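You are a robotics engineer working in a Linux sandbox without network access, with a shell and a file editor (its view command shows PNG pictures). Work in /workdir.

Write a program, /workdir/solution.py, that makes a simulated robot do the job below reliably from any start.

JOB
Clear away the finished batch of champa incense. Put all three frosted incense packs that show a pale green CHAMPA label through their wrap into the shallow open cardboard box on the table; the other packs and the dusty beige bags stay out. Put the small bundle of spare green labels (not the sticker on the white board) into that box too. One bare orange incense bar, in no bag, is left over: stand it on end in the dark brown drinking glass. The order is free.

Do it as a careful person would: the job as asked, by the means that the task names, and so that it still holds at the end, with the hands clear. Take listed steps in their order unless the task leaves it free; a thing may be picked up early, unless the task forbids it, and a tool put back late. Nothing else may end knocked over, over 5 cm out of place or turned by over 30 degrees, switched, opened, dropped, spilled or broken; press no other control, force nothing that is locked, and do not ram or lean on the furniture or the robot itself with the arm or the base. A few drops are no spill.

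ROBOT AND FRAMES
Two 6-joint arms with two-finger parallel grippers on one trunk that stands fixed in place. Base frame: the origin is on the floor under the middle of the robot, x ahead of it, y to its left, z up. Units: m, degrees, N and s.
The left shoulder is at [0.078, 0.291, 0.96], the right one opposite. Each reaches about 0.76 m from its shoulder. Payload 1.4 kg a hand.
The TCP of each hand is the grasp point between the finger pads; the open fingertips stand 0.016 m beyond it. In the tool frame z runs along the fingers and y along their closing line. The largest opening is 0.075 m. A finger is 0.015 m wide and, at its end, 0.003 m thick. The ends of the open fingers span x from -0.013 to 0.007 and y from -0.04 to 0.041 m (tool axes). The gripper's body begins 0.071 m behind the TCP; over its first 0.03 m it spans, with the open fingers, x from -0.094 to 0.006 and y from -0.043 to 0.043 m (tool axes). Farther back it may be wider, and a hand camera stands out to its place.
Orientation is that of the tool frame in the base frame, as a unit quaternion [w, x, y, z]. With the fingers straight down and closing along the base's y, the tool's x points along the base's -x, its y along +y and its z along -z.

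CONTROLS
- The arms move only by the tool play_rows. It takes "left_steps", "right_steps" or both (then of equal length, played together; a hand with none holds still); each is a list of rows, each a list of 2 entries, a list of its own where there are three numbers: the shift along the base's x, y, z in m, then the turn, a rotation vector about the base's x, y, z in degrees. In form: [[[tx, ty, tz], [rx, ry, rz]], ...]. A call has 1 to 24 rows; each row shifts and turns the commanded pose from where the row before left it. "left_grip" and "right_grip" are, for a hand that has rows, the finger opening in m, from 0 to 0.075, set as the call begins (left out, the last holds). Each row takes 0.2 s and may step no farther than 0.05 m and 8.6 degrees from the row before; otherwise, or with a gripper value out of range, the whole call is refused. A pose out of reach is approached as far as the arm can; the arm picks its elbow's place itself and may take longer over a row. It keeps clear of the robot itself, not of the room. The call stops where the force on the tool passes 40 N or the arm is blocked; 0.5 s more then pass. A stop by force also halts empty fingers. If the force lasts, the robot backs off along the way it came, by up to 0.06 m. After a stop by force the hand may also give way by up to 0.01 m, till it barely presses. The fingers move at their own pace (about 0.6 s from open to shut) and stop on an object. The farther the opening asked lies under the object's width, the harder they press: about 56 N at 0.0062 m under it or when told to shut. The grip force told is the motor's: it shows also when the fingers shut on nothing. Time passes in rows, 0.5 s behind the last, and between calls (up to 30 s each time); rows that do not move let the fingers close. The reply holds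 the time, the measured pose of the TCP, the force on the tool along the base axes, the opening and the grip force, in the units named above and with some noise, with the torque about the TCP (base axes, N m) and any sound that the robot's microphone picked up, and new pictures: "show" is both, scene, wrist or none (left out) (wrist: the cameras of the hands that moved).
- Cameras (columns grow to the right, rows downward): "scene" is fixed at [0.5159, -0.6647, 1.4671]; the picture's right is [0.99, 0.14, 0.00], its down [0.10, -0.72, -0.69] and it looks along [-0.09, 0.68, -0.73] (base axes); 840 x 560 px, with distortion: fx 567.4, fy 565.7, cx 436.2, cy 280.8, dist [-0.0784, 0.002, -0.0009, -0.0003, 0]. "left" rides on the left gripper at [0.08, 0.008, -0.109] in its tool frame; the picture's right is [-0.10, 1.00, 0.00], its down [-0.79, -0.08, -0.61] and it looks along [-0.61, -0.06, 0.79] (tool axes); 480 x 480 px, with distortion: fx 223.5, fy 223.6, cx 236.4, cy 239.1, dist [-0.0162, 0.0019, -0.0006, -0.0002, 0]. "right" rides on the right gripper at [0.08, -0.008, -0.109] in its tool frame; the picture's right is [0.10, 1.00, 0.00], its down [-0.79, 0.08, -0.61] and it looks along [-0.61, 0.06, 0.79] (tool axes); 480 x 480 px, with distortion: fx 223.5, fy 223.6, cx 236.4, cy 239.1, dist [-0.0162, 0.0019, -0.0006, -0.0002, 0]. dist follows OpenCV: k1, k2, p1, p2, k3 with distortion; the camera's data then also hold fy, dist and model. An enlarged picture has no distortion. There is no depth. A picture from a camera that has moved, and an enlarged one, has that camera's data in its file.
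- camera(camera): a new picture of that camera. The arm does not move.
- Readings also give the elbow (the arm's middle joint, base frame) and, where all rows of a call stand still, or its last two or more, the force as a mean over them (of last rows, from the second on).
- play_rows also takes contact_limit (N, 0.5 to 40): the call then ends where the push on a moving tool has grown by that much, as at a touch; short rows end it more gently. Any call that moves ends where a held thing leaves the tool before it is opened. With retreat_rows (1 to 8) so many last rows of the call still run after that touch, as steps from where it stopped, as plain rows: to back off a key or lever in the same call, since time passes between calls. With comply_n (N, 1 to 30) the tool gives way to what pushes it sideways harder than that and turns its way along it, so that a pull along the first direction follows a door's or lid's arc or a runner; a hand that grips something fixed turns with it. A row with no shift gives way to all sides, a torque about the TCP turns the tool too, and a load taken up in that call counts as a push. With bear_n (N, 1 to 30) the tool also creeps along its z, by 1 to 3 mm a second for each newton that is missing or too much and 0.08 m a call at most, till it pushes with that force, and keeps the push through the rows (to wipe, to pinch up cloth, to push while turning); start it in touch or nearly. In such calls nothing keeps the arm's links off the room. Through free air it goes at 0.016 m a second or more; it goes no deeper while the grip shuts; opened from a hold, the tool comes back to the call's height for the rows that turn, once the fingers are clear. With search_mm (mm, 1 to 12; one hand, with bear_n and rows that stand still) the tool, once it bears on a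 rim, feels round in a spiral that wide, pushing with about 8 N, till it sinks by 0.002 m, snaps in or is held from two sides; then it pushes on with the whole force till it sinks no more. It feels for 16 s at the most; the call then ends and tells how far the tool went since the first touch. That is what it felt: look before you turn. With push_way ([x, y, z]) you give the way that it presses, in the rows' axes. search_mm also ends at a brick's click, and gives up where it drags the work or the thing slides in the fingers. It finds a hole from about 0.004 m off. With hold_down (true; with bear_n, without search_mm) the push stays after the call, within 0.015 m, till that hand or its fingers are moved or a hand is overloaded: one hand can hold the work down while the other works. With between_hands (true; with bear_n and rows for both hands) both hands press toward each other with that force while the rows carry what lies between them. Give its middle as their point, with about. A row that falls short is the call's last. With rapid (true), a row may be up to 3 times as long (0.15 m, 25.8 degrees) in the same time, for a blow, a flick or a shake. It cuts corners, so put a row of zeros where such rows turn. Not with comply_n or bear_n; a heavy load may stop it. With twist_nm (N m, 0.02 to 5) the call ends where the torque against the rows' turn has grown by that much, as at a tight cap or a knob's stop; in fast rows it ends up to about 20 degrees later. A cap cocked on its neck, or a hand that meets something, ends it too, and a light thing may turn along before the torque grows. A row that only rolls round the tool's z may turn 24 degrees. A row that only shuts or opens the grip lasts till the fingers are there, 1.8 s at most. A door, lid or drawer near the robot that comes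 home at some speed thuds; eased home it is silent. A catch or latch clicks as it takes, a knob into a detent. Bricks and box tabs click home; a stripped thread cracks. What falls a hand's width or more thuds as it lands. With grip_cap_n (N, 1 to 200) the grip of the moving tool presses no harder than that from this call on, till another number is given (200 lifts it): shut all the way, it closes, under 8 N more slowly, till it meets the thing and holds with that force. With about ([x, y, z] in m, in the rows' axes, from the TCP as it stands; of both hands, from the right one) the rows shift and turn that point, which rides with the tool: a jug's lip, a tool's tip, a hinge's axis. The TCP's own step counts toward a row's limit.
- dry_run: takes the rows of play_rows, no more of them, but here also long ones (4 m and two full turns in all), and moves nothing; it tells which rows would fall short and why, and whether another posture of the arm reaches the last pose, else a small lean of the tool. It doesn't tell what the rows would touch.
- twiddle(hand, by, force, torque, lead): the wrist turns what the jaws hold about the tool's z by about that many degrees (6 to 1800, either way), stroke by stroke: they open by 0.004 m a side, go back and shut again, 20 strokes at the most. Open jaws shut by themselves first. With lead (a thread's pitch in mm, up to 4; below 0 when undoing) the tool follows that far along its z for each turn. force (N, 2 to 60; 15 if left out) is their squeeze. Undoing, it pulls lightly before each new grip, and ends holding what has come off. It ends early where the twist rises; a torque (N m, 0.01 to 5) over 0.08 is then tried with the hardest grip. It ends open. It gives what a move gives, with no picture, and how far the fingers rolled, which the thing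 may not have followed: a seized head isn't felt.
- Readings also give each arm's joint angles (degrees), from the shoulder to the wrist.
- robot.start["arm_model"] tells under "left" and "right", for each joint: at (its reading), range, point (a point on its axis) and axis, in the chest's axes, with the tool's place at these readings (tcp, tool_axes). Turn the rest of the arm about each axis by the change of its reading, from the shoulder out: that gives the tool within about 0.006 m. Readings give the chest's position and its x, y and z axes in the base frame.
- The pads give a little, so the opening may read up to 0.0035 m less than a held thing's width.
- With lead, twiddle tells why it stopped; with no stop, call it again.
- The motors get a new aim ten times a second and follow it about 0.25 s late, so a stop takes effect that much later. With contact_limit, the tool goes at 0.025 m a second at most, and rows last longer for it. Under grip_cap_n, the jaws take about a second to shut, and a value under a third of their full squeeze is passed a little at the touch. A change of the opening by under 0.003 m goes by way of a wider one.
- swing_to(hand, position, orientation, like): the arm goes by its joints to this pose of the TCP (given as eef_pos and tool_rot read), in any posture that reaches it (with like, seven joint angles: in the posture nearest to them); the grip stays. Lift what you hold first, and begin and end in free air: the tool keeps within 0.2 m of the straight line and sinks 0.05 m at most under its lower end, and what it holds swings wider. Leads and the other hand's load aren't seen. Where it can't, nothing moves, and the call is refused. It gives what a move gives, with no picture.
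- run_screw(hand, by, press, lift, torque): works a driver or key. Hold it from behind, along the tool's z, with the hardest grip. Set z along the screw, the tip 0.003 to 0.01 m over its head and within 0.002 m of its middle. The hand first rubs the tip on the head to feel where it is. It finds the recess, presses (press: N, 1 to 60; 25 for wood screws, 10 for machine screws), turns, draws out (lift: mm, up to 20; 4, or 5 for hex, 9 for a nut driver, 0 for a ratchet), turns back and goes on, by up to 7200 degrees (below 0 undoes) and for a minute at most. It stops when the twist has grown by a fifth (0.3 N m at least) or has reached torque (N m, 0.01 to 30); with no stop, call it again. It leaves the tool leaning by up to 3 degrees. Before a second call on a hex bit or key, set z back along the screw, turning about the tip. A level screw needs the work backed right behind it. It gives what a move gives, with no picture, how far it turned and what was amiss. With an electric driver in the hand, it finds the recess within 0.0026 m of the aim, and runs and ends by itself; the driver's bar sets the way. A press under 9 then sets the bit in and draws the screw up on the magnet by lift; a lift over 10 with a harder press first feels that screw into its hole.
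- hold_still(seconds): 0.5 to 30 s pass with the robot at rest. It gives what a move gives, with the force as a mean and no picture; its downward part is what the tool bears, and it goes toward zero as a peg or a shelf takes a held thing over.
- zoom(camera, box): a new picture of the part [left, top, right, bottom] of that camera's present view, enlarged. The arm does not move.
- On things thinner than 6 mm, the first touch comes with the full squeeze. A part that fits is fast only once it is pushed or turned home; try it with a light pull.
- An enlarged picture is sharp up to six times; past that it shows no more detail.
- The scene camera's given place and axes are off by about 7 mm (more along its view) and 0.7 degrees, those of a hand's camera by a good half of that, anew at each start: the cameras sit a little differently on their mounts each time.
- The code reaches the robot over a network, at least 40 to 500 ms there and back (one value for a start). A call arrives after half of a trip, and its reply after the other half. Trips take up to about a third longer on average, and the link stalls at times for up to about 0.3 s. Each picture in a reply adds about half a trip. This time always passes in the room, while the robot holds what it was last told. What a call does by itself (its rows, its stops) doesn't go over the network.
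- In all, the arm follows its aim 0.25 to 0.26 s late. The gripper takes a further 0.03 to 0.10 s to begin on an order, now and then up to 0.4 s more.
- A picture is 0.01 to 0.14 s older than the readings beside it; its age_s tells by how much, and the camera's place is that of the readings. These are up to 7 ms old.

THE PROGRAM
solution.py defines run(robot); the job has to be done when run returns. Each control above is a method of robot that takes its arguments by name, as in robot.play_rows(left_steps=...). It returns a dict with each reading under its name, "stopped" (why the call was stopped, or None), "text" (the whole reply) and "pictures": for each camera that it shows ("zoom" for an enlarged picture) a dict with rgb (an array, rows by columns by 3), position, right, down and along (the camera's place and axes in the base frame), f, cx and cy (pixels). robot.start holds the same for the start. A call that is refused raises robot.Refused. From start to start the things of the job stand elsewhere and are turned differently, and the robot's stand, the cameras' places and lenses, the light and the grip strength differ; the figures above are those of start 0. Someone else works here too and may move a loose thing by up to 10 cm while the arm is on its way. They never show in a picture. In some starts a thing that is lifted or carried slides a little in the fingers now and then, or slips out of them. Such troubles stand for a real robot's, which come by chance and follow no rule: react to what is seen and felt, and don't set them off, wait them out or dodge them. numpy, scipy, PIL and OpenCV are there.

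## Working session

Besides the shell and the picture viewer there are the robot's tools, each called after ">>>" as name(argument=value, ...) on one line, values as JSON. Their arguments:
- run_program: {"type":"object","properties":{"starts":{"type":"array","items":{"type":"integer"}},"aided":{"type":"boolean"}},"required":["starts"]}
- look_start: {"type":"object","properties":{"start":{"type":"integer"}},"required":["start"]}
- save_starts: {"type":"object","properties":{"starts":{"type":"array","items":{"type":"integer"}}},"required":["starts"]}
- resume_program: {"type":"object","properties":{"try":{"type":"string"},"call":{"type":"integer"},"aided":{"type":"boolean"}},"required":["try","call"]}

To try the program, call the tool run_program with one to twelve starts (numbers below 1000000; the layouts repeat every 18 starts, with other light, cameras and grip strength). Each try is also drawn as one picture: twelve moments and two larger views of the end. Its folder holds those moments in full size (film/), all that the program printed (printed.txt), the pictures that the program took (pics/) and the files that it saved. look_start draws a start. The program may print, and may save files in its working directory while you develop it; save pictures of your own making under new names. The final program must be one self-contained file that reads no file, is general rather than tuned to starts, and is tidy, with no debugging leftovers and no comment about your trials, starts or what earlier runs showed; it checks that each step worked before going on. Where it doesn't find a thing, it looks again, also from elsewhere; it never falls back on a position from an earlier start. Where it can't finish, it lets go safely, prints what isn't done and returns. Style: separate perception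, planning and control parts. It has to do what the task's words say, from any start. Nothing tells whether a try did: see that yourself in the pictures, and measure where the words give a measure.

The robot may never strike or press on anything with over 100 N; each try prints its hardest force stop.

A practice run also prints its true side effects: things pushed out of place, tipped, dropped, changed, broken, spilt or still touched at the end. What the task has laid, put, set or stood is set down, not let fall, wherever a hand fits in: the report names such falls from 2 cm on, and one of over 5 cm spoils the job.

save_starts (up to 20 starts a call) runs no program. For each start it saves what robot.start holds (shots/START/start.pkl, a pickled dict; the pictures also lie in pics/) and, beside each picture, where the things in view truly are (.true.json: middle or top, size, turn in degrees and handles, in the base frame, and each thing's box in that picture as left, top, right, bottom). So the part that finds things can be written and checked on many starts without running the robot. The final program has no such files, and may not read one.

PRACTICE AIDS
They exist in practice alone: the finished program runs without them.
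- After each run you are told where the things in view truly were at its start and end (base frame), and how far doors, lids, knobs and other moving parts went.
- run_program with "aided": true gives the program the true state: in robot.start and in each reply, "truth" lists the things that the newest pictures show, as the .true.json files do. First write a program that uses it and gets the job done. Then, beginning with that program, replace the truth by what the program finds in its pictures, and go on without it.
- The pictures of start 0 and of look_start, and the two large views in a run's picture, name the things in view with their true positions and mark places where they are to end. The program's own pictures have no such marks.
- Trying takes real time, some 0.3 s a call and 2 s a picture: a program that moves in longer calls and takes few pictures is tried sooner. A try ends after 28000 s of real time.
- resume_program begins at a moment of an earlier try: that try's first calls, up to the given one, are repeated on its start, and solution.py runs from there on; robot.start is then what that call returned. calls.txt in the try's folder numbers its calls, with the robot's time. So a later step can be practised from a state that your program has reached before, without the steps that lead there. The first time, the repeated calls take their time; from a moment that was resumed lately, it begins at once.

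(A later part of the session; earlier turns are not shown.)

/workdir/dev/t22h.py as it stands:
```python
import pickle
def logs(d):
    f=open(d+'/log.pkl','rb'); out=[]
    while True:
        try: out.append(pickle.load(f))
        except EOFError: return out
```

>>> run_program(starts=[92,93,94,95,96,97,98,99,100,101,102,103], aided=false)

```text
start 92: the program ran to its end; ended at 303 s after 103 calls; force stops 0; side effects: none; picture: runs/014_start92/film.png
truly, at the start (base frame, m): incense bar middle [0.376, 0.066, 0.755], turned 102.0 degrees; tumbler top [0.562, -0.054, 0.754], turned 102.0 degrees; incense pack middle [0.333, 0.128, 0.757], turned 91.0 degrees; order box top [0.357, -0.158, 0.754], turned 166.0 degrees; incense pack middle [0.436, 0.202, 0.758], turned -97.0 degrees; bundle of champa labels middle [0.598, 0.204, 0.755], turned 106.0 degrees; incense pack middle [0.422, 0.242, 0.757], turned -97.0 degrees; open order box middle [0.357, -0.158, 0.785], turned 166.0 degrees; tape strip middle [0.25, 0.085, 0.75], turned -90.0 degrees; tape strip middle [0.25, 0.029, 0.75], turned -84.0 degrees; label slip middle [0.479, 0.115, 0.751]; incense pack middle [0.415, 0.313, 0.757], turned -107.0 degrees; incense pack middle [0.419, 0.352, 0.763], turned -106.0 degrees; dark brown glass tumbler middle [0.562, -0.054, 0.813], turned 102.0 degrees; incense pack middle [0.415, 0.392, 0.761], turned -106.0 degrees; packing tape roll middle [0.387, -0.421, 0.774], turned -90.0 degrees
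truly, at the end (base frame, m): incense bar middle [0.573, -0.063, 0.839], turned 32.0 degrees; incense pack middle [0.328, -0.137, 0.761], turned 167.0 degrees; order box top [0.357, -0.158, 0.754], turned 166.0 degrees; incense pack middle [0.391, -0.171, 0.762], turned 166.0 degrees; bundle of champa labels middle [0.405, -0.249, 0.77], turned 29.0 degrees; incense pack middle [0.334, -0.132, 0.774], turned 164.0 degrees; packing tape roll middle [0.387, -0.421, 0.774], turned -90.0 degrees; new cellophane bag middle [0.399, 0.477, 0.755]; sealed bundle of cellophane bags middle [0.404, 0.471, 0.752]; incense pack middle [0.415, 0.392, 0.761], turned -106.0 degrees; incense pack middle [0.419, 0.352, 0.763], turned -106.0 degrees; incense pack middle [0.415, 0.313, 0.757], turned -107.0 degrees; crumpled empty bag middle [0.398, 0.603, 0.762]; crumpled empty bag middle [0.459, 0.532, 0.757]; new cellophane bag middle [0.438, -0.625, 0.75]; open order box middle [0.357, -0.158, 0.785], turned 166.0 degrees

start 93: the program ran to its end; ended at 483 s after 174 calls; force stops 0; side effects: none; picture: runs/014_start93/film.png
truly, at the start (base frame, m): incense bar middle [0.503, 0.063, 0.755], turned -85.0 degrees; tumbler top [0.686, -0.047, 0.754], turned 85.0 degrees; incense pack middle [0.478, 0.165, 0.757], turned -96.0 degrees; order box top [0.402, -0.206, 0.754], turned 89.0 degrees; incense pack middle [0.486, 0.202, 0.758], turned -97.0 degrees; bundle of champa labels middle [0.655, 0.187, 0.755], turned -19.0 degrees; incense pack middle [0.472, 0.242, 0.757], turned -97.0 degrees; tape strip middle [0.3, 0.085, 0.75], turned -90.0 degrees; open order box middle [0.402, -0.206, 0.785], turned 89.0 degrees; label slip middle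 [0.529, 0.115, 0.751]; incense pack middle [0.465, 0.313, 0.757], turned -107.0 degrees; incense pack middle [0.469, 0.352, 0.763], turned -106.0 degrees; incense pack middle [0.465, 0.392, 0.761], turned -106.0 degrees; packing tape roll middle [0.437, -0.421, 0.774], turned -90.0 degrees; sealed bundle of cellophane bags middle [0.454, 0.471, 0.752]; new cellophane bag middle [0.449, 0.477, 0.755]
truly, at the end (base frame, m): incense bar middle [0.699, -0.04, 0.839], turned 90.0 degrees; tumbler top [0.686, -0.047, 0.754], turned 85.0 degrees; incense pack middle [0.408, -0.234, 0.761], turned 88.0 degrees; order box top [0.402, -0.206, 0.754], turned 89.0 degrees; incense pack middle [0.409, -0.175, 0.762], turned 86.0 degrees; bundle of champa labels middle [0.413, -0.216, 0.786], turned -169.0 degrees; incense pack middle [0.41, -0.224, 0.774], turned 87.0 degrees; packing tape roll middle [0.437, -0.421, 0.774], turned -90.0 degrees; new cellophane bag middle [0.449, 0.477, 0.755]; sealed bundle of cellophane bags middle [0.454, 0.471, 0.752]; incense pack middle [0.465, 0.392, 0.761], turned -106.0 degrees; incense pack middle [0.469, 0.352, 0.763], turned -106.0 degrees; incense pack middle [0.465, 0.313, 0.757], turned -107.0 degrees; open order box middle [0.402, -0.206, 0.785], turned 89.0 degrees; crumpled empty bag middle [0.509, 0.532, 0.757]; new cellophane bag middle [0.488, -0.625, 0.75]
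Another try is needed: it has slipped from the fingers.
Another try is needed: the fingers have not closed on it.

start 94: the program ran to its end; ended at 287 s after 107 calls; force stops 1, the hardest at 40 N; side effects: none; picture: runs/014_start94/film.png
truly, at the start (base frame, m): incense bar middle [0.34, 0.086, 0.755], turned 92.0 degrees; tumbler top [0.546, -0.064, 0.754], turned 3.0 degrees; incense pack middle [0.378, 0.165, 0.757], turned -96.0 degrees; order box top [0.356, -0.154, 0.754], turned 175.0 degrees; incense pack middle [0.386, 0.201, 0.758], turned -97.0 degrees; bundle of champa labels middle [0.592, 0.182, 0.755], turned 80.0 degrees; incense pack middle [0.372, 0.242, 0.757], turned -97.0 degrees; open order box middle [0.356, -0.154, 0.785], turned 175.0 degrees; tape strip middle [0.2, 0.085, 0.75], turned -90.0 degrees; tape strip middle [0.2, 0.029, 0.75], turned -84.0 degrees; incense pack middle [0.365, 0.313, 0.757], turned -107.0 degrees; label slip middle [0.429, 0.115, 0.75]; incense pack middle [0.369, 0.352, 0.763], turned -106.0 degrees; incense pack middle [0.365, 0.392, 0.761], turned -106.0 degrees; dark brown glass tumbler middle [0.546, -0.064, 0.813], turned 3.0 degrees; small steel bowl middle [0.56, 0.288, 0.77], turned -90.0 degrees
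truly, at the end (base frame, m): incense bar middle [0.555, -0.069, 0.839], turned 24.0 degrees; tumbler top [0.546, -0.064, 0.754], turned 3.0 degrees; incense pack middle [0.323, -0.165, 0.761], turned 175.0 degrees; order box top [0.356, -0.157, 0.754], turned 175.0 degrees; incense pack middle [0.392, -0.167, 0.762], turned -3.0 degrees; bundle of champa labels middle [0.398, -0.103, 0.776], turned 12.0 degrees; incense pack middle [0.338, -0.148, 0.774], turned 176.0 degrees; packing tape roll middle [0.337, -0.421, 0.774], turned -90.0 degrees; new cellophane bag middle [0.349, 0.477, 0.755]; sealed bundle of cellophane bags middle [0.354, 0.471, 0.752]; incense pack middle [0.365, 0.392, 0.761], turned -106.0 degrees; incense pack middle [0.369, 0.352, 0.763], turned -106.0 degrees; incense pack middle [0.365, 0.313, 0.757], turned -107.0 degrees; crumpled empty bag middle [0.348, 0.602, 0.762]; crumpled empty bag middle [0.409, 0.532, 0.757]; new cellophane bag middle [0.388, -0.625, 0.75]

start 95: the program ran to its end; ended at 315 s after 112 calls; force stops 0; side effects: none; picture: runs/014_start95/film.png
truly, at the start (base frame, m): incense bar middle [0.47, 0.02, 0.755], turned -90.0 degrees; tumbler top [0.656, -0.073, 0.754], turned -81.0 degrees; incense pack middle [0.478, 0.115, 0.757], turned -96.0 degrees; order box top [0.47, -0.169, 0.754], turned 9.0 degrees; incense pack middle [0.486, 0.151, 0.758], turned -97.0 degrees; bundle of champa labels middle [0.691, 0.136, 0.755], turned -24.0 degrees; incense pack middle [0.472, 0.192, 0.757], turned -97.0 degrees; tape strip middle [0.3, -0.021, 0.75], turned -84.0 degrees; open order box middle [0.47, -0.169, 0.785], turned 9.0 degrees; incense pack middle [0.465, 0.263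, 0.757], turned -107.0 degrees; label slip middle [0.529, 0.065, 0.751]; incense pack middle [0.469, 0.302, 0.763], turned -106.0 degrees; incense pack middle [0.465, 0.342, 0.761], turned -106.0 degrees; packing tape roll middle [0.437, -0.471, 0.774], turned -90.0 degrees; dark brown glass tumbler middle [0.656, -0.073, 0.813], turned -81.0 degrees
truly, at the end (base frame, m): incense bar middle [0.653, -0.074, 0.839], turned -132.0 degrees; tumbler top [0.656, -0.073, 0.754], turned -81.0 degrees; incense pack middle [0.426, -0.162, 0.761], turned -170.0 degrees; order box top [0.47, -0.169, 0.754], turned 9.0 degrees; incense pack middle [0.497, -0.146, 0.762], turned 9.0 degrees; bundle of champa labels middle [0.457, -0.12, 0.781], turned -80.0 degrees; incense pack middle [0.47, -0.177, 0.77], turned -171.0 degrees; packing tape roll middle [0.437, -0.471, 0.774], turned -90.0 degrees; new cellophane bag middle [0.449, 0.427, 0.755]; sealed bundle of cellophane bags middle [0.454, 0.421, 0.752]; crumpled empty bag middle [0.448, 0.552, 0.762]; incense pack middle [0.465, 0.342, 0.761], turned -106.0 degrees; incense pack middle [0.469, 0.302, 0.763], turned -106.0 degrees; crumpled empty bag middle [0.509, 0.482, 0.757]; incense pack middle [0.465, 0.263, 0.757], turned -107.0 degrees; open order box middle [0.47, -0.169, 0.785], turned 9.0 degrees

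start 96: the program ran to its end; ended at 365 s after 135 calls; force stops 0; side effects: none; picture: runs/014_start96/film.png
truly, at the start (base frame, m): incense bar middle [0.444, 0.031, 0.755], turned -88.0 degrees; tumbler top [0.629, -0.105, 0.754], turned -87.0 degrees; incense pack middle [0.428, 0.115, 0.757], turned -96.0 degrees; order box top [0.378, -0.183, 0.754], turned 94.0 degrees; incense pack middle [0.436, 0.151, 0.758], turned -97.0 degrees; bundle of champa labels middle [0.663, 0.123, 0.755], turned 109.0 degrees; incense pack middle [0.422, 0.192, 0.757], turned -97.0 degrees; open order box middle [0.378, -0.183, 0.785], turned 94.0 degrees; tape strip middle [0.25, 0.035, 0.75], turned -90.0 degrees; tape strip middle [0.25, -0.021, 0.75], turned -84.0 degrees; incense pack middle [0.415, 0.263, 0.757], turned -107.0 degrees; label slip middle [0.479, 0.065, 0.751]; incense pack middle [0.419, 0.302, 0.763], turned -106.0 degrees; incense pack middle [0.415, 0.342, 0.761], turned -106.0 degrees; dark brown glass tumbler middle [0.629, -0.105, 0.813], turned -87.0 degrees; sealed bundle of cellophane bags middle [0.404, 0.421, 0.752]
truly, at the end (base frame, m): incense bar middle [0.641, -0.106, 0.839], turned 50.0 degrees; tumbler top [0.629, -0.105, 0.754], turned -87.0 degrees; incense pack middle [0.368, -0.156, 0.761], turned 94.0 degrees; order box top [0.378, -0.183, 0.754], turned 94.0 degrees; incense pack middle [0.376, -0.214, 0.762], turned 92.0 degrees; bundle of champa labels middle [0.322, -0.197, 0.789], turned -7.0 degrees; incense pack middle [0.382, -0.202, 0.777], turned 95.0 degrees; packing tape roll middle [0.387, -0.471, 0.774], turned -90.0 degrees; new cellophane bag middle [0.399, 0.427, 0.755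]; sealed bundle of cellophane bags middle [0.404, 0.421, 0.752]; crumpled empty bag middle [0.398, 0.552, 0.762]; incense pack middle [0.415, 0.342, 0.761], turned -106.0 degrees; crumpled empty bag middle [0.459, 0.482, 0.757]; incense pack middle [0.419, 0.302, 0.763], turned -106.0 degrees; incense pack middle [0.415, 0.263, 0.757], turned -107.0 degrees; open order box middle [0.378, -0.183, 0.785], turned 94.0 degrees

start 97: the program ran to its end; ended at 293 s after 94 calls; force stops 0; side effects: none; picture: runs/014_start97/film.png
truly, at the start (base frame, m): incense bar middle [0.304, 0.036, 0.755], turned 2.0 degrees; tumbler top [0.631, -0.11, 0.754], turned 118.0 degrees; incense pack middle [0.428, 0.115, 0.757], turned -96.0 degrees; order box top [0.392, -0.246, 0.754], turned 19.0 degrees; incense pack middle [0.436, 0.151, 0.758], turned -97.0 degrees; bundle of champa labels middle [0.613, 0.139, 0.755], turned 158.0 degrees; incense pack middle [0.422, 0.192, 0.757], turned -97.0 degrees; open order box middle [0.392, -0.246, 0.785], turned 19.0 degrees; label slip middle [0.479, 0.065, 0.751]; incense pack middle [0.415, 0.263, 0.757], turned -107.0 degrees; incense pack middle [0.419, 0.302, 0.763], turned -106.0 degrees; incense pack middle [0.415, 0.342, 0.761], turned -106.0 degrees; dark brown glass tumbler middle [0.631, -0.11, 0.813], turned 118.0 degrees; packing tape roll middle [0.387, -0.471, 0.774], turned -90.0 degrees; sealed bundle of cellophane bags middle [0.404, 0.421, 0.752]; new cellophane bag middle [0.399, 0.427, 0.755]
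truly, at the end (base frame, m): incense bar middle [0.633, -0.113, 0.839], turned -106.0 degrees; tumbler top [0.631, -0.11, 0.754], turned 118.0 degrees; incense pack middle [0.413, -0.22, 0.761], turned -161.0 degrees; order box top [0.394, -0.246, 0.754], turned 19.0 degrees; incense pack middle [0.371, -0.274, 0.762], turned -162.0 degrees; bundle of champa labels middle [0.355, -0.212, 0.78], turned 101.0 degrees; incense pack middle [0.411, -0.271, 0.774], turned -162.0 degrees; packing tape roll middle [0.387, -0.471, 0.774], turned -90.0 degrees; new cellophane bag middle [0.399, 0.427, 0.755]; sealed bundle of cellophane bags middle [0.404, 0.421, 0.752]; incense pack middle [0.415, 0.342, 0.761], turned -106.0 degrees; incense pack middle [0.419, 0.302, 0.763], turned -106.0 degrees; crumpled empty bag middle [0.459, 0.482, 0.757]; open order box middle [0.394, -0.246, 0.785], turned 19.0 degrees; incense pack middle [0.415, 0.263, 0.757], turned -107.0 degrees; new cellophane bag middle [0.438, -0.675, 0.75]

start 98: the program ran to its end; ended at 324 s after 108 calls; force stops 0; side effects: none; picture: runs/014_start98/film.png
truly, at the start (base frame, m): incense bar middle [0.417, 0.062, 0.755], turned 122.0 degrees; tumbler top [0.638, 0.019, 0.754], turned -179.0 degrees; incense pack middle [0.478, 0.165, 0.757], turned -96.0 degrees; order box top [0.421, -0.167, 0.754], turned -109.0 degrees; incense pack middle [0.486, 0.202, 0.758], turned -97.0 degrees; bundle of champa labels middle [0.691, 0.198, 0.755], turned -100.0 degrees; incense pack middle [0.472, 0.242, 0.757], turned -97.0 degrees; tape strip middle [0.3, 0.029, 0.75], turned -84.0 degrees; open order box middle [0.421, -0.167, 0.785], turned -109.0 degrees; label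 slip middle [0.529, 0.115, 0.751]; incense pack middle [0.465, 0.313, 0.757], turned -107.0 degrees; incense pack middle [0.469, 0.352, 0.763], turned -106.0 degrees; incense pack middle [0.465, 0.392, 0.761], turned -106.0 degrees; dark brown glass tumbler middle [0.638, 0.019, 0.813], turned -179.0 degrees; packing tape roll middle [0.437, -0.421, 0.774], turned -90.0 degrees
truly, at the end (base frame, m): incense bar middle [0.644, 0.015, 0.839], turned 92.0 degrees; tumbler top [0.638, 0.019, 0.754], turned -179.0 degrees; incense pack middle [0.413, -0.192, 0.761], turned -110.0 degrees; order box top [0.425, -0.168, 0.754], turned -109.0 degrees; incense pack middle [0.42, -0.143, 0.762], turned -108.0 degrees; bundle of champa labels middle [0.382, -0.156, 0.788], turned 164.0 degrees; incense pack middle [0.425, -0.174, 0.776], turned -113.0 degrees; packing tape roll middle [0.437, -0.421, 0.774], turned -90.0 degrees; new cellophane bag middle [0.449, 0.477, 0.755]; sealed bundle of cellophane bags middle [0.454, 0.471, 0.752]; incense pack middle [0.465, 0.392, 0.761], turned -106.0 degrees; incense pack middle [0.469, 0.352, 0.763], turned -106.0 degrees; crumpled empty bag middle [0.448, 0.603, 0.762]; incense pack middle [0.465, 0.313, 0.757], turned -107.0 degrees; open order box middle [0.425, -0.168, 0.785], turned -109.0 degrees; crumpled empty bag middle [0.509, 0.532, 0.757]

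start 99: the program ran to its end; ended at 393 s after 146 calls; force stops 0; side effects: none; picture: runs/014_start99/film.png
truly, at the start (base frame, m): incense bar middle [0.42, 0.02, 0.755], turned -90.0 degrees; tumbler top [0.607, -0.058, 0.754], turned -11.0 degrees; incense pack middle [0.335, 0.074, 0.757], turned -85.0 degrees; order box top [0.457, -0.269, 0.754], turned -89.0 degrees; incense pack middle [0.436, 0.151, 0.758], turned -97.0 degrees; bundle of champa labels middle [0.589, 0.148, 0.755], turned 16.0 degrees; incense pack middle [0.422, 0.192, 0.757], turned -97.0 degrees; new cellophane bag middle [0.399, 0.427, 0.755]; sealed bundle of cellophane bags middle [0.404, 0.421, 0.752]; crumpled empty bag middle [0.398, 0.552, 0.762]; incense pack middle [0.415, 0.342, 0.761], turned -106.0 degrees; crumpled empty bag middle [0.459, 0.482, 0.757]; incense pack middle [0.419, 0.302, 0.763], turned -106.0 degrees; incense pack middle [0.415, 0.263, 0.757], turned -107.0 degrees; open order box middle [0.457, -0.269, 0.785], turned -89.0 degrees; label slip middle [0.479, 0.065, 0.751]
truly, at the end (base frame, m): incense bar middle [0.617, -0.067, 0.839], turned -91.0 degrees; tumbler top [0.607, -0.058, 0.754], turned -11.0 degrees; incense pack middle [0.455, -0.296, 0.761], turned -89.0 degrees; order box top [0.457, -0.269, 0.754], turned -89.0 degrees; incense pack middle [0.454, -0.231, 0.762], turned 91.0 degrees; bundle of champa labels middle [0.456, -0.312, 0.773], turned -89.0 degrees; incense pack middle [0.458, -0.265, 0.776], turned 90.0 degrees; packing tape roll middle [0.387, -0.471, 0.774], turned -90.0 degrees; new cellophane bag middle [0.399, 0.427, 0.755]; sealed bundle of cellophane bags middle [0.404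, 0.421, 0.752]; crumpled empty bag middle [0.398, 0.552, 0.762]; incense pack middle [0.415, 0.342, 0.761], turned -106.0 degrees; incense pack middle [0.419, 0.302, 0.763], turned -106.0 degrees; crumpled empty bag middle [0.459, 0.482, 0.757]; incense pack middle [0.415, 0.263, 0.757], turned -107.0 degrees; open order box middle [0.457, -0.269, 0.785], turned -89.0 degrees

start 100: the program ran to its end; ended at 320 s after 114 calls; force stops 1, the hardest at 40 N; side effects: none; picture: runs/014_start100/film.png
truly, at the start (base frame, m): incense bar middle [0.298, 0.075, 0.755], turned -63.0 degrees; tumbler top [0.561, -0.059, 0.754], turned -168.0 degrees; incense pack middle [0.378, 0.165, 0.757], turned -96.0 degrees; order box top [0.33, -0.123, 0.754], turned -79.0 degrees; incense pack middle [0.386, 0.201, 0.758], turned -97.0 degrees; bundle of champa labels middle [0.602, 0.2, 0.755], turned 70.0 degrees; incense pack middle [0.372, 0.242, 0.757], turned -97.0 degrees; open order box middle [0.33, -0.123, 0.785], turned -79.0 degrees; tape strip middle [0.2, 0.029, 0.75], turned -84.0 degrees; tape strip middle [0.2, 0.085, 0.75], turned -90.0 degrees; label slip middle [0.429, 0.115, 0.751]; incense pack middle [0.365, 0.313, 0.757], turned -107.0 degrees; incense pack middle [0.369, 0.352, 0.763], turned -106.0 degrees; incense pack middle [0.365, 0.392, 0.761], turned -106.0 degrees; dark brown glass tumbler middle [0.561, -0.059, 0.813], turned -168.0 degrees; small steel bowl middle [0.56, 0.288, 0.77], turned -90.0 degrees
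truly, at the end (base frame, m): incense bar middle [0.573, -0.07, 0.839], turned -164.0 degrees; tumbler top [0.561, -0.059, 0.754], turned -168.0 degrees; incense pack middle [0.327, -0.096, 0.761], turned -79.0 degrees; order box top [0.33, -0.122, 0.754], turned -79.0 degrees; incense pack middle [0.357, -0.149, 0.762], turned 95.0 degrees; bundle of champa labels middle [0.289, -0.195, 0.768], turned -6.0 degrees; incense pack middle [0.345, -0.117, 0.776], turned 112.0 degrees; packing tape roll middle [0.337, -0.421, 0.774], turned -90.0 degrees; new cellophane bag middle [0.349, 0.477, 0.755]; sealed bundle of cellophane bags middle [0.354, 0.471, 0.752]; incense pack middle [0.365, 0.392, 0.761], turned -106.0 degrees; incense pack middle [0.369, 0.352, 0.763], turned -106.0 degrees; incense pack middle [0.364, 0.317, 0.757], turned -104.0 degrees; crumpled empty bag middle [0.348, 0.602, 0.762]; crumpled empty bag middle [0.409, 0.532, 0.757]; mobile phone middle [0.475, -0.515, 0.754], turned -82.0 degrees
Another try is needed: it has slipped from the fingers.

start 101: the program ran to its end; ended at 291 s after 104 calls; force stops 0; side effects: none; picture: runs/014_start101/film.png
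truly, at the start (base frame, m): incense bar middle [0.381, 0.067, 0.755], turned -127.0 degrees; tumbler top [0.618, -0.021, 0.754], turned -12.0 degrees; incense pack middle [0.428, 0.165, 0.757], turned -96.0 degrees; order box top [0.356, -0.165, 0.754], turned -100.0 degrees; incense pack middle [0.436, 0.201, 0.758], turned -97.0 degrees; bundle of champa labels middle [0.657, 0.192, 0.755], turned 178.0 degrees; incense pack middle [0.422, 0.242, 0.757], turned -97.0 degrees; open order box middle [0.356, -0.165, 0.785], turned -100.0 degrees; tape strip middle [0.25, 0.085, 0.75], turned -90.0 degrees; tape strip middle [0.25, 0.029, 0.75], turned -84.0 degrees; label slip middle [0.479, 0.115, 0.751]; incense pack middle [0.415, 0.313, 0.757], turned -107.0 degrees; incense pack middle [0.419, 0.352, 0.763], turned -106.0 degrees; incense pack middle [0.415, 0.392, 0.761], turned -106.0 degrees; dark brown glass tumbler middle [0.618, -0.021, 0.813], turned -12.0 degrees; small steel bowl middle [0.61, 0.288, 0.77], turned -90.0 degrees
truly, at the end (base frame, m): incense bar middle [0.629, -0.016, 0.839], turned 90.0 degrees; tumbler top [0.618, -0.021, 0.754], turned -12.0 degrees; incense pack middle [0.347, -0.129, 0.761], turned -100.0 degrees; order box top [0.357, -0.165, 0.754], turned -100.0 degrees; incense pack middle [0.351, -0.195, 0.762], turned -100.0 degrees; bundle of champa labels middle [0.373, -0.15, 0.786], turned 59.0 degrees; incense pack middle [0.347, -0.14, 0.774], turned -101.0 degrees; packing tape roll middle [0.387, -0.421, 0.774], turned -90.0 degrees; incense pack middle [0.415, 0.392, 0.761], turned -106.0 degrees; incense pack middle [0.419, 0.352, 0.763], turned -106.0 degrees; incense pack middle [0.415, 0.314, 0.757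], turned -107.0 degrees; new cellophane bag middle [0.438, -0.625, 0.75]; open order box middle [0.357, -0.165, 0.785], turned -100.0 degrees; mobile phone middle [0.525, -0.515, 0.754], turned -82.0 degrees; new cellophane bag middle [0.438, -0.705, 0.75]

start 102: the program ran to its end; ended at 284 s after 100 calls; force stops 0; side effects: none; picture: runs/014_start102/film.png
truly, at the start (base frame, m): incense bar middle [0.396, 0.025, 0.755], turned -115.0 degrees; tumbler top [0.673, -0.054, 0.754], turned -27.0 degrees; incense pack middle [0.478, 0.115, 0.757], turned -96.0 degrees; order box top [0.443, -0.171, 0.754], turned -88.0 degrees; incense pack middle [0.486, 0.151, 0.758], turned -97.0 degrees; bundle of champa labels middle [0.616, 0.063, 0.755], turned 44.0 degrees; incense pack middle [0.472, 0.192, 0.757], turned -97.0 degrees; tape strip middle [0.3, 0.035, 0.75], turned -90.0 degrees; open order box middle [0.443, -0.171, 0.785], turned -88.0 degrees; tape strip middle [0.3, -0.021, 0.75], turned -84.0 degrees; incense pack middle [0.465, 0.263, 0.757], turned -107.0 degrees; label slip middle [0.529, 0.065, 0.751]; incense pack middle [0.469, 0.302, 0.763], turned -106.0 degrees; incense pack middle [0.465, 0.342, 0.761], turned -106.0 degrees; dark brown glass tumbler middle [0.673, -0.054, 0.813], turned -27.0 degrees; packing tape roll middle [0.437, -0.471, 0.774], turned -90.0 degrees
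truly, at the end (base frame, m): incense bar middle [0.665, -0.059, 0.836], turned 74.0 degrees; tumbler top [0.673, -0.054, 0.754], turned -27.0 degrees; incense pack middle [0.442, -0.205, 0.761], turned 92.0 degrees; order box top [0.443, -0.172, 0.754], turned -88.0 degrees; incense pack middle [0.429, -0.144, 0.775], turned -87.0 degrees; bundle of champa labels middle [0.383, -0.144, 0.789], turned -12.0 degrees; incense pack middle [0.432, -0.143, 0.761], turned -90.0 degrees; packing tape roll middle [0.437, -0.471, 0.774], turned -90.0 degrees; sealed bundle of cellophane bags middle [0.454, 0.421, 0.752]; incense pack middle [0.465, 0.342, 0.761], turned -106.0 degrees; incense pack middle [0.469, 0.302, 0.763], turned -106.0 degrees; incense pack middle [0.465, 0.263, 0.757], turned -107.0 degrees; open order box middle [0.443, -0.172, 0.785], turned -88.0 degrees; new cellophane bag middle [0.488, -0.675, 0.75]; mobile phone middle [0.575, -0.565, 0.754], turned -82.0 degrees

start 103: the program ran to its end; ended at 264 s after 90 calls; force stops 0; side effects: none; picture: runs/014_start103/film.png
truly, at the start (base frame, m): incense bar middle [0.371, 0.032, 0.755], turned -90.0 degrees; tumbler top [0.597, -0.093, 0.754], turned 38.0 degrees; incense pack middle [0.428, 0.115, 0.757], turned -96.0 degrees; order box top [0.413, -0.128, 0.754], turned 4.0 degrees; incense pack middle [0.436, 0.152, 0.758], turned -97.0 degrees; bundle of champa labels middle [0.555, 0.046, 0.755], turned -71.0 degrees; incense pack middle [0.422, 0.192, 0.757], turned -97.0 degrees; tape strip middle [0.25, -0.021, 0.75], turned -84.0 degrees; open order box middle [0.413, -0.128, 0.785], turned 4.0 degrees; tape strip middle [0.25, 0.035, 0.75],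 turned -90.0 degrees; incense pack middle [0.415, 0.263, 0.757], turned -107.0 degrees; incense pack middle [0.419, 0.302, 0.763], turned -106.0 degrees; incense pack middle [0.415, 0.342, 0.761], turned -106.0 degrees; label slip middle [0.479, 0.065, 0.751]; sealed bundle of cellophane bags middle [0.404, 0.421, 0.752]; new cellophane bag middle [0.399, 0.427, 0.755]
truly, at the end (base frame, m): incense bar middle [0.614, -0.083, 0.839], turned 102.0 degrees; incense pack middle [0.448, -0.111, 0.761], turned -177.0 degrees; order box top [0.413, -0.131, 0.754], turned 4.0 degrees; incense pack middle [0.39, -0.135, 0.762], turned -175.0 degrees; bundle of champa labels middle [0.411, -0.13, 0.781], turned -7.0 degrees; incense pack middle [0.428, -0.123, 0.773], turned -175.0 degrees; packing tape roll middle [0.387, -0.471, 0.774], turned -90.0 degrees; new cellophane bag middle [0.399, 0.427, 0.755]; sealed bundle of cellophane bags middle [0.404, 0.421, 0.752]; crumpled empty bag middle [0.398, 0.553, 0.762]; incense pack middle [0.415, 0.342, 0.761], turned -106.0 degrees; incense pack middle [0.419, 0.302, 0.763], turned -106.0 degrees; crumpled empty bag middle [0.459, 0.482, 0.757]; incense pack middle [0.415, 0.263, 0.757], turned -107.0 degrees; new cellophane bag middle [0.438, -0.675, 0.75]; mobile phone middle [0.525, -0.565, 0.754], turned -82.0 degrees
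```

```bash
cd /workdir/dev; for s in 94 100; do grep -B7 -A2 'passed its limit' ../runs/014_start$s/trace.txt | cut -c1-170; echo; done; python t35.py 014_start93 014_start100 | cut -c1-150; cut -c1-200 /tmp/mixed.txt
```

```text
   #101 left rows 12 wall 35/1855 t 270.9 p [390. -92. 889.] F [-4.  5. -1.] w 0.0329  
find_holders box [ 359. -159.] 86 s0.78 glass [547. -68.] 0 s0.54
locate n 20 shift [-2. -6. -6.] own [0.7, 0.8, -0.1, -1.0, 0.7, 1.7]
   #102 left rows 2 wall 5/1861 t 273.1 p [390. -88. 878.] F [ 7. -9.  1.] w 0.0329  
   #103 left rows 12 wall 8/1869 t 274.2 p [388. -88. 873.] F [-1.  1. -1.] w 0.0329 stopped in row 1 (left hand): the force on the tool changed by as much as was asked; 
   #104 left rows 12 wall 73/1942 t 279.8 p [391. -96. 787.] F [-2.  2. 11.] w 0.0329  
touch_down height 0.0 off [ 3. -6.  0.]
   #105 left rows 1 wall 2/1943 t 280.9 p [ 396. -100.  774.] F [ 1. -2.  0.] w 0.045 stopped in row 1 (left hand): the force on the tool passed its limit at 40 N (the re
   #106 left rows 4 wall 14/1957 t 282.2 p [394. -98. 874.] F [ 2. -1. -1.] w 0.045  
   #107 left rows 17 wall 47/2005 t 286.7 p [240. 438. 996.] F [3. 1. 1.] w 0.045  

find_holders box [ 323. -126.] 11 s0.66 glass [553. -67.] 0 s0.69
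locate n 62 shift [-4.  3. -1.] own [0.3, 0.2, -0.2, 1.2, 0.2, 0.2]
   #108 left rows 2 wall 6/1993 t 301.6 p [ 284. -185.  895.] F [ 1. -2.  1.] w 0.0329  
   #109 left rows 12 wall 10/2003 t 302.9 p [ 287. -184.  892.] F [-2.  4. -1.] w 0.0329 stopped in row 2 (left hand): the force on the tool changed by as much as was ask
   #110 left rows 13 wall 73/2076 t 309.4 p [ 291. -196.  807.] F [ 3. -5.  2.] w 0.033 stopped in row 13 (left hand): the force on the tool changed by as much as was ask
   #111 left rows 6 wall 38/2114 t 312.4 p [ 294. -205.  805.] F [-2.  3. 14.] w 0.033  
touch_down height 6.7 off [  7. -17.   7.]
   #112 left rows 1 wall 4/2117 t 313.8 p [ 293. -203.  778.] F [ 1. -0.  0.] w 0.0448 stopped in row 1 (left hand): the force on the tool passed its limit at 40 N (the r
   #113 left rows 4 wall 11/2128 t 315.2 p [ 290. -196.  879.] F [-0.  2. -2.] w 0.0448  
   #114 left rows 20 wall 53/2181 t 320.4 p [ 240.  446. 1012.] F [2. 2. 2.] w 0.0448  

===== 014_start93
3  shift bar [504. 59.] 4 s0.85 left pitch 15 at [500. 59. 766.] open 46 to [418. 20. 766.] cost 3.1
20  put bar [414. 16.] -38 s0.81 right pitch -9 at [360. 59. 767.] open 46 to [675. -49. 908.] cost 1.8
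37  push pack [488. 195.] -6 s0.85 left pitch 25 at [599. 183. 766.] open 8 to [458. 199. 766.] cost 2.2
46  shift pack [483. 158.] -6 s0.90 left pitch 3 at [492. 157. 766.] open 72 to [395. 27. 766.] cost 1.5
62  put pack [391. 29.] -82 s0.92 right pitch 3 at [391. 27. 766.] open 72 to [ 405. -236. 770.] cost 0.2
79  shift pack [385. 206.] -6 s0.83 left pitch 3 at [359. 209. 766.] open 69 to [403. 54. 766.] cost 1.8
91  put pack [407. 29.] -54 s0.92 right pitch 3 at [409. 27. 766.] open 72 to [ 407. -174. 770.] cost 0.2
109  shift pack [477. 236.] -6 s0.78 left pitch 3 at [475. 236. 766.] open 75 to [419. 32. 766.] cost 2.3
   116 !!!! it has slipped from the fingers
   118 find_fallen scene pack [474. 228.] 158 s0.82
118  shift pack [474. 228.] 158 s0.82 F left pitch 3 at [471. 229. 766.] open 75 to [378. 73. 766.] cost 2.4
130  put pack [379. 77.] 88 s0.77 right pitch 9 at [379. 74. 766.] open 75 to [ 405. -205. 784.] cost 1.2
148  put bundle [688. 200.] 67 s0.84 left pitch 42 at [688. 200. 765.] open 64 to [ 349. -173. 797.] cost 13.4
   156 !!!! the fingers have not closed on it
158  put bundle [669. 187.] 41 s0.86 left pitch 39 at [657. 180. 765.] open 55 to [ 404. -177. 797.] cost 4.6
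===== 014_start100
3  put bar [293. 69.] 26 s0.90 left pitch -9 at [355. 100. 767.] open 46 to [550. -57. 908.] cost 1.8
23  push pack [383. 195.] -7 s0.74 left pitch -0 at [490. 182. 766.] open 8 to [357. 198. 766.] cost 2.2
31  put pack [376. 158.] -7 s0.89 left pitch 9 at [385. 157. 766.] open 72 to [326. -96. 770.] cost 0.4
47  shift pack [280. 208.] -7 s0.85 left pitch -15 at [256. 211. 767.] open 69 to [273. 135. 767.] cost 1.9
61  put pack [272. 112.] 86 s0.94 right pitch 3 at [272. 109. 766.] open 69 to [ 326. -156. 770.] cost 0.2
77  put pack [372. 236.] -5 s0.70 left pitch 9 at [369. 237. 766.] open 75 to [314. -96. 784.] cost 1.6
   84 !!!! it has slipped from the fingers
   86 find_fallen scene pack [373. 233.] 5 s0.99
86  put pack [373. 233.] 5 s0.99 F left pitch -15 at [361. 232. 767.] open 75 to [ 331. -106. 785.] cost 1.9
99  put bundle [596. 192.] -19 s0.56 left pitch 24 at [599. 193. 766.] open 71 to [ 275. -183. 784.] cost 3.2
0 e0.24 left0 put-baL 2.0 push-paL 2.1@-46 put-paR 0.8 shift-paL 1.4@60 put-paR 0.2 shift-paL 2.4@42 put-paR 1.1 put-buL 3.0 | bundle [591. 133.] -120 s0
1 e0.20 left0 shift-baL 3.0@46 put-baR 1.8 push-paL 2.2@-41 put-paL 0.4 put-paL 1.4 shift-paL 1.7@54 put-paR 0.4 put-buL 2.4 | bundle [583. 190.] -27 s0.
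2 e0.24 left0 put-baR 3.0 push-paL 2.1@-46 put-paR 0.8 put-paL 1.0 put-paL 2.2 put-buL 3.4 | bundle [654. 128.] -273 s0
3 e0.25 left0 put-baL 2.1 push-paL 2.1@-62 put-paL 0.9 shift-paL 1.5@48 put-paR 0.2 put-paL 1.8 put-buL 3.7 | bundle [643. 194.] -62 s0.
4 e0.29 left0 shift-baL 3.2@49 put-baL 1.8 push-paL 2.2@-68 put-paR 1.0 shift-paL 1.4@39 put-paR 0.2 shift-paL 2.4@37 put-paR 1.1 put-buL 7.5 | bundle [701. 133.] 74 s0.9
5 e0.25 left0 put-baL 1.8 push-paL 2.1@-62 put-paL 0.5 put-paL 1.0 shift-paL 2.6@46 put-paR 1.3 put-buL 3.5 | bundle [582. 198.] -97 s0.
6 e0.20 left0 put-baL 1.9 push-paL 2.2@-41 shift-paL 1.4@70 put-paR 0.2 shift-paL 1.5@81 put-paR 0.2 put-paL 2.4 put-buL 2.0 | bundle [562. 188.] -36 s0.
7 e0.25 left0 put-baL 1.8 push-paL 2.5@-30 shift-paL 1.4@43 put-paR 0.2 push-paL 2.7@-45 put-paR 0.8 shift-paL 2.3@44 put-paR 1.1 put-buL 2.0 | bundle [572. 144.] 9 s0.82
8 e0.25 left0 put-baR 2.2 push-paL 2.1@-49 shift-paL 1.4@43 put-paR 0.2 push-paL 2.4@212 put-paL 1.1 put-paL 1.9 put-buL 1.7 | bundle [565. 129.] -97 s0.
9 e0.25 left0 put-paR 0.2 shift-baL 3.1@59 put-baR 1.8 push-paL 2.5@213 put-paL 1.1 put-paL 2.3 put-buL 2.2 | bundle [555.  66.] 126 s0.
10 e0.29 left0 shift-baL 3.0@48 put-baR 1.8 push-paL 2.2@-68 put-paR 0.9 put-paL 1.1 put-paL 2.0 put-buL 1.9 | bundle [563.   0.] 105 s0.
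11 e0.25 left0 put-baL 2.1 put-paR 0.4 push-paL 3.1@-58 put-paL 1.7 shift-paL 2.2@40 put-paR 1.0 put-buL 2.6 | bundle [618. 185.] -12 s0.
12 e0.25 left0 shift-baL 3.0@51 put-baL 1.8 push-paL 2.1@-45 put-paR 0.5 push-paL 2.5@216 shift-paL 1.5@41 put-paR 0.3 shift-paL 2.6@44 put-paR 1.1 put-buL 1.5 | bundle [551.  53.] 65 s0.5
13 e0.29 left0 put-paR 0.2 shift-baL 3.1@52 put-baR 1.8 push-paL 2.6@-32 shift-paL 1.4@40 put-paR 0.2 shift-paL 2.3@37 put-paR 1.1 put-buL 12.0 | bundle [695. 157.] 62 s0.9
14 e0.25 left0 put-baR 2.6 put-paR 0.4 push-paL 2.5@-29 shift-paL 1.4@49 put-paR 0.2 shift-paL 2.3@46 put-paR 1.1 put-buL 2.5 | bundle [636. 178.] -7 s0.8
15 e0.29 left0 put-paR 0.3 shift-baL 3.4@48 put-baR 1.9 push-paL 2.6@-32 shift-paL 1.4@41 put-paR 0.2 shift-paL 2.3@38 put-paR 1.1 put-buL 8.6 | bundle [689. 141.] -204 s0
16 e0.25 left0 shift-baL 3.3@46 put-baL 1.9 push-paL 2.1@-63 put-paL 0.5 put-paL 1.6 shift-paL 2.0@40 put-paR 0.7 put-buL 3.4 | bundle [641. 196.] 54 s0.9
17 e0.29 left0 shift-baL 3.0@52 put-baR 1.8 push-paL 2.2@-68 shift-paL 1.4@46 put-paR 0.2 shift-paL 1.5@45 put-paR 0.2 shift-paL 2.4@40 put-paR 1.1 shift-buL 3.0@88 put-buR 1.1 | bundle [655. 114.] -8
18 e0.29 left0 put-paR 0.2 shift-baL 3.0@48 put-baR 1.8 push-paL 2.6@-32 shift-paL 1.4@39 put-paR 0.2 shift-paL 2.3@36 put-paR 1.1 put-buL 2.4 | bundle [628. 145.] -15 s0.
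19 e0.30 left0 shift-baR 3.1@51 put-baR 1.8 push-paL 2.2@-51 put-paL 1.2 put-paR 1.3 put-paL 2.3 put-buL 3.2 | bundle [671. 124.] 103 s0.
20 e0.29 left0 put-paR 0.2 shift-baL 3.0@67 put-baL 1.8 push-paL 2.6@-32 shift-paL 1.4@40 put-paR 0.2 shift-paL 2.3@37 put-paR 1.1 put-buL 3.0 | bundle [632. 135.] -213 s0
21 e0.25 left0 put-baL 1.8 push-paL 2.0@-47 put-paR 0.8 put-paL 1.0 put-paL 2.2 put-buL 1.6 | bundle [578. 131.] 1 s0.86
22 e0.29 left1 put-baL 1.8 push-paL 2.2@-68 put-paR 0.9 shift-paL 1.4@39 put-paR 0.2 put-paL 2.3 | bundle [727. 161.] 269 s0.
23 e0.30 left0 put-baL 2.9 push-paL 2.2@-47 put-paL 1.0 shift-paL 1.5@35 put-paR 0.3 put-paL 1.8 put-buL 7.5 | bundle [682. 199.] 131 s0.
24 e0.29 left0 put-baR 1.8 push-paL 2.2@-64 shift-paL 1.4@40 put-paR 0.2 shift-paL 1.4@37 put-paR 0.2 shift-paL 2.4@40 put-paR 1.1 put-buL 2.5 | bundle [637. 178.] 263 s0.
25 e0.25 left0 shift-baL 3.1@36 put-baL 1.8 push-paL 2.1@-63 put-paL 1.0 shift-paL 1.5@42 put-paR 0.6 put-paL 2.4 put-buL 2.1 | bundle [617. 183.] 97 s0.8
26 e0.24 left0 shift-baL 3.3@37 put-baL 1.9 push-paL 2.1@-46 put-paR 0.8 shift-paL 1.6@50 put-paR 0.4 shift-paL 2.4@47 put-paR 1.1 put-buL 2.9 | bundle [595. 141.] -64 s0.
27 e0.30 left0 shift-baL 3.0@43 put-baL 1.8 push-paL 2.2@-47 put-paL 1.0 shift-paL 1.9@45 put-paR 0.6 put-paL 1.9 put-buL 2.6 | bundle [662. 189.] -186 s0
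28 e0.25 left0 shift-baL 3.0@65 put-baR 1.8 push-paL 2.1@-58 put-paR 0.9 put-paR 1.2 shift-paL 2.5@41 put-paR 1.3 shift-buL 3.8@108 put-buR 1.1 | bundle [638. 133.] 121 s0.
29 e0.29 left0 put-paR 0.2 shift-baL 3.0@67 put-baL 1.8 push-paL 2.6@-32 shift-paL 1.4@40 put-paR 0.2 shift-paL 2.3@37 put-paR 1.1 put-buL 2.1 | bundle [632. 124.] 22 s0.8
30 e0.26 left0 put-baR 1.9 push-paL 2.1@-43 put-paR 0.9 put-paR 1.1 shift-paL 2.4@42 put-paR 1.1 shift-buL 4.1@106 put-buR 1.1 | bundle [618. 122.] 78 s0.8
31 e0.25 left0 put-baL 2.0 push-paL 2.6@-35 put-paL 0.9 push-paL 2.7@-48 shift-paL 1.4@50 put-paR 0.4 put-paL 2.2 put-buL 1.9 | bundle [571. 194.] 111 s0.
32 e0.24 left0 shift-baL 3.0@66 put-baR 1.8 push-paL 2.1@-46 put-paR 0.8 shift-paL 1.4@60 put-paR 0.2 shift-paL 2.4@42 put-paR 1.1 put-buL 1.8 | bundle [569.  77.] 17 s0.6
33 e0.24 left0 put-baR 1.8 push-paL 2.1@-46 put-paR 0.8 put-paR 1.0 shift-paL 2.4@42 put-paR 1.1 shift-buL 4.0@128 put-buR 1.1 | bundle [664. 133.] 116 s0.
34 e0.26 left0 put-baL 1.8 push-paL 2.1@-43 put-paR 0.6 shift-paL 1.4@42 put-paR 0.2 shift-paL 2.4@42 put-paR 1.1 put-buL 2.7 | bundle [599. 135.] -168 s0
35 e0.26 left0 shift-baL 3.1@58 put-baR 1.9 push-paL 2.1@-43 put-paR 0.6 shift-paL 1.4@42 put-paR 0.2 put-paL 2.3 put-buL 5.2 | bundle [673. 148.] 35 s0.9
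36 e0.29 left0 shift-baL 3.0@48 put-baR 1.8 push-paL 2.2@237 shift-paL 1.4@40 put-paR 0.2 shift-paL 1.4@37 put-paR 0.2 shift-paL 2.7@40 put-paR 1.1 shift-buL 3.4@88 put-buR 1.1 | bundle [613. 100.] -1
37 e0.25 left0 put-baL 1.8 put-paR 0.4 push-paL 2.6@-29 shift-paL 1.6@39 put-paR 0.4 shift-paL 2.4@37 put-paR 1.2 put-buL 3.8 | bundle [617. 192.] 157 s0.
38 e0.29 left0 shift-baR 3.4@34 put-baL 2.0 push-paL 2.2@-51 shift-paL 1.6@45 put-paR 0.4 shift-paL 1.4@49 put-paR 0.2 shift-paL 2.4@37 put-paR 1.1 put-buL 7.0 | bundle [695. 144.] 106 s0.
39 e0.25 left0 put-baR 1.8 push-paL 2.1@-58 put-paR 1.1 shift-paL 1.4@59 put-paR 0.2 put-paL 2.3 put-buL 2.0 | bundle [633. 130.] 205 s0.
40 e0.30 left0 put-baL 2.8 push-paL 2.2@-51 put-paR 1.1 shift-paL 1.4@55 put-paR 0.2 put-paL 2.3 put-buL 10.7 | bundle [694. 129.] -118 s0
41 e0.25 left0 put-baR 2.6 push-paL 2.1@-58 put-paR 0.9 shift-paL 1.9@43 put-paR 0.7 shift-paL 2.3@41 put-paR 1.1 put-buL 4.6 | bundle [622. 151.] 21 s0.5
42 e0.26 left0 shift-baR 3.1@35 put-baL 2.0 push-paL 2.1@-43 put-paR 0.6 put-paL 1.1 put-paL 1.9 put-buL 5.6 | bundle [644. 146.] 42 s0.9
43 e0.25 left0 put-baR 2.1 push-paL 2.1@-63 put-paL 0.9 put-paL 1.2 shift-paL 2.4@51 put-paR 1.2 put-buL 4.3 | bundle [617. 187.] 72 s0.8
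44 e0.25 left0 put-baL 2.0 push-paL 2.1@-62 put-paL 0.5 put-paL 1.0 shift-paL 2.4@50 put-paR 1.1 put-buL 4.7 | bundle [631. 189.] 70 s0.9
45 e0.29 left0 put-paR 0.2 shift-baR 3.1@52 put-baR 1.8 push-paL 2.6@-32 shift-paL 1.4@40 put-paR 0.2 shift-paL 2.3@37 put-paR 1.1 put-buL 5.1 | bundle [691. 120.] -26 s0.
46 e0.25 left0 shift-baL 3.0@78 put-baR 1.8 push-paL 2.1@-63 put-paL 1.0 shift-paL 1.5@46 put-paR 0.2 shift-paL 2.4@48 put-paR 1.1 put-buL 4.6 | bundle [617. 189.] 251 s0.
47 e0.26 left0 shift-baR 3.0@35 put-baR 1.9 push-paL 2.1@-43 put-paR 0.7 put-paL 1.0 put-paL 2.1 put-buL 7.9 | bundle [592. 147.] 77 s0.8
48 e0.25 left0 put-paR 0.4 shift-baL 3.2@52 put-baL 1.9 push-paL 2.5@-29 shift-paL 1.4@49 put-paR 0.2 put-paL 2.3 put-buL 5.3 | bundle [633. 184.] 66 s0.8
49 e0.30 left0 shift-baL 3.0@42 put-baR 1.8 push-paL 2.2@-47 put-paL 1.3 shift-paL 1.6@43 put-paR 0.4 put-paL 2.3 put-buL 8.8 | bundle [681. 186.] 134 s0.
50 e0.25 left0 shift-baL 3.0@37 put-baL 1.8 push-paL 2.1@-62 shift-paL 1.4@43 put-paR 0.2 shift-paL 1.4@44 put-paR 0.2 shift-paL 2.6@41 put-paR 1.3 put-buL 2.7 | bundle [647. 169.] 40 s0.9
51 e0.29 left0 shift-baL 3.1@48 put-baR 1.8 push-paL 2.2@-64 shift-paL 1.4@39 put-paR 0.2 shift-paL 1.4@36 put-paR 0.2 shift-paL 2.4@39 put-paR 1.1 put-buL 9.1 | bundle [718. 182.] -22 s0.
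52 e0.25 left0 put-baR 2.6 push-paL 2.1@-58 put-paR 1.1 shift-paL 1.4@43 put-paR 0.2 shift-paL 2.3@41 put-paR 1.1 put-buL 2.9 | bundle [629. 137.] 113 s0.
53 e0.29 left0 shift-baL 3.1@56 put-baR 1.8 push-paL 2.2@-68 put-paR 1.0 shift-paL 1.4@39 put-paR 0.2 shift-paL 2.4@37 put-paR 1.1 put-buL 7.1 | bundle [679. 134.] -50 s0.
54 e0.25 left0 put-baR 2.2 push-paL 2.0@-47 put-paR 0.8 put-paL 1.1 put-paL 2.1 put-buL 2.0 | bundle [608. 112.] 110 s0.
55 e0.25 left0 put-baL 2.3 push-paL 2.6@-45 put-paR 0.7 put-buL 0.7 push-paL 3.4@216 put-paL 1.9 put-paL 2.3 | bundle [553. 156.] 279 s0.
56 e0.29 left0 put-baR 1.9 push-paL 2.2@-64 put-paL 1.0 put-paL 1.3 shift-paL 2.6@46 put-paR 1.3 put-buL 3.1 | bundle [662. 180.] -83 s0.
57 e0.26 left0 put-baR 2.9 push-paL 2.1@-43 put-paR 0.6 put-paL 1.0 put-paL 2.0 put-buL 5.7 | bundle [646. 145.] -136 s0
58 e0.25 left0 put-baR 2.0 push-paL 2.1@-63 put-paL 1.1 shift-paL 1.5@41 put-paR 0.2 shift-paL 2.4@44 put-paR 1.1 put-buL 1.7 | bundle [545.  85.] 11 s0.7
59 e0.25 left0 shift-baL 3.0@61 put-baR 1.8 push-paL 2.1@-62 shift-paL 1.4@55 put-paR 0.2 shift-paL 1.4@61 put-paR 0.2 put-paL 2.3 put-buL 4.3 | bundle [643. 186.] -24 s0.
```

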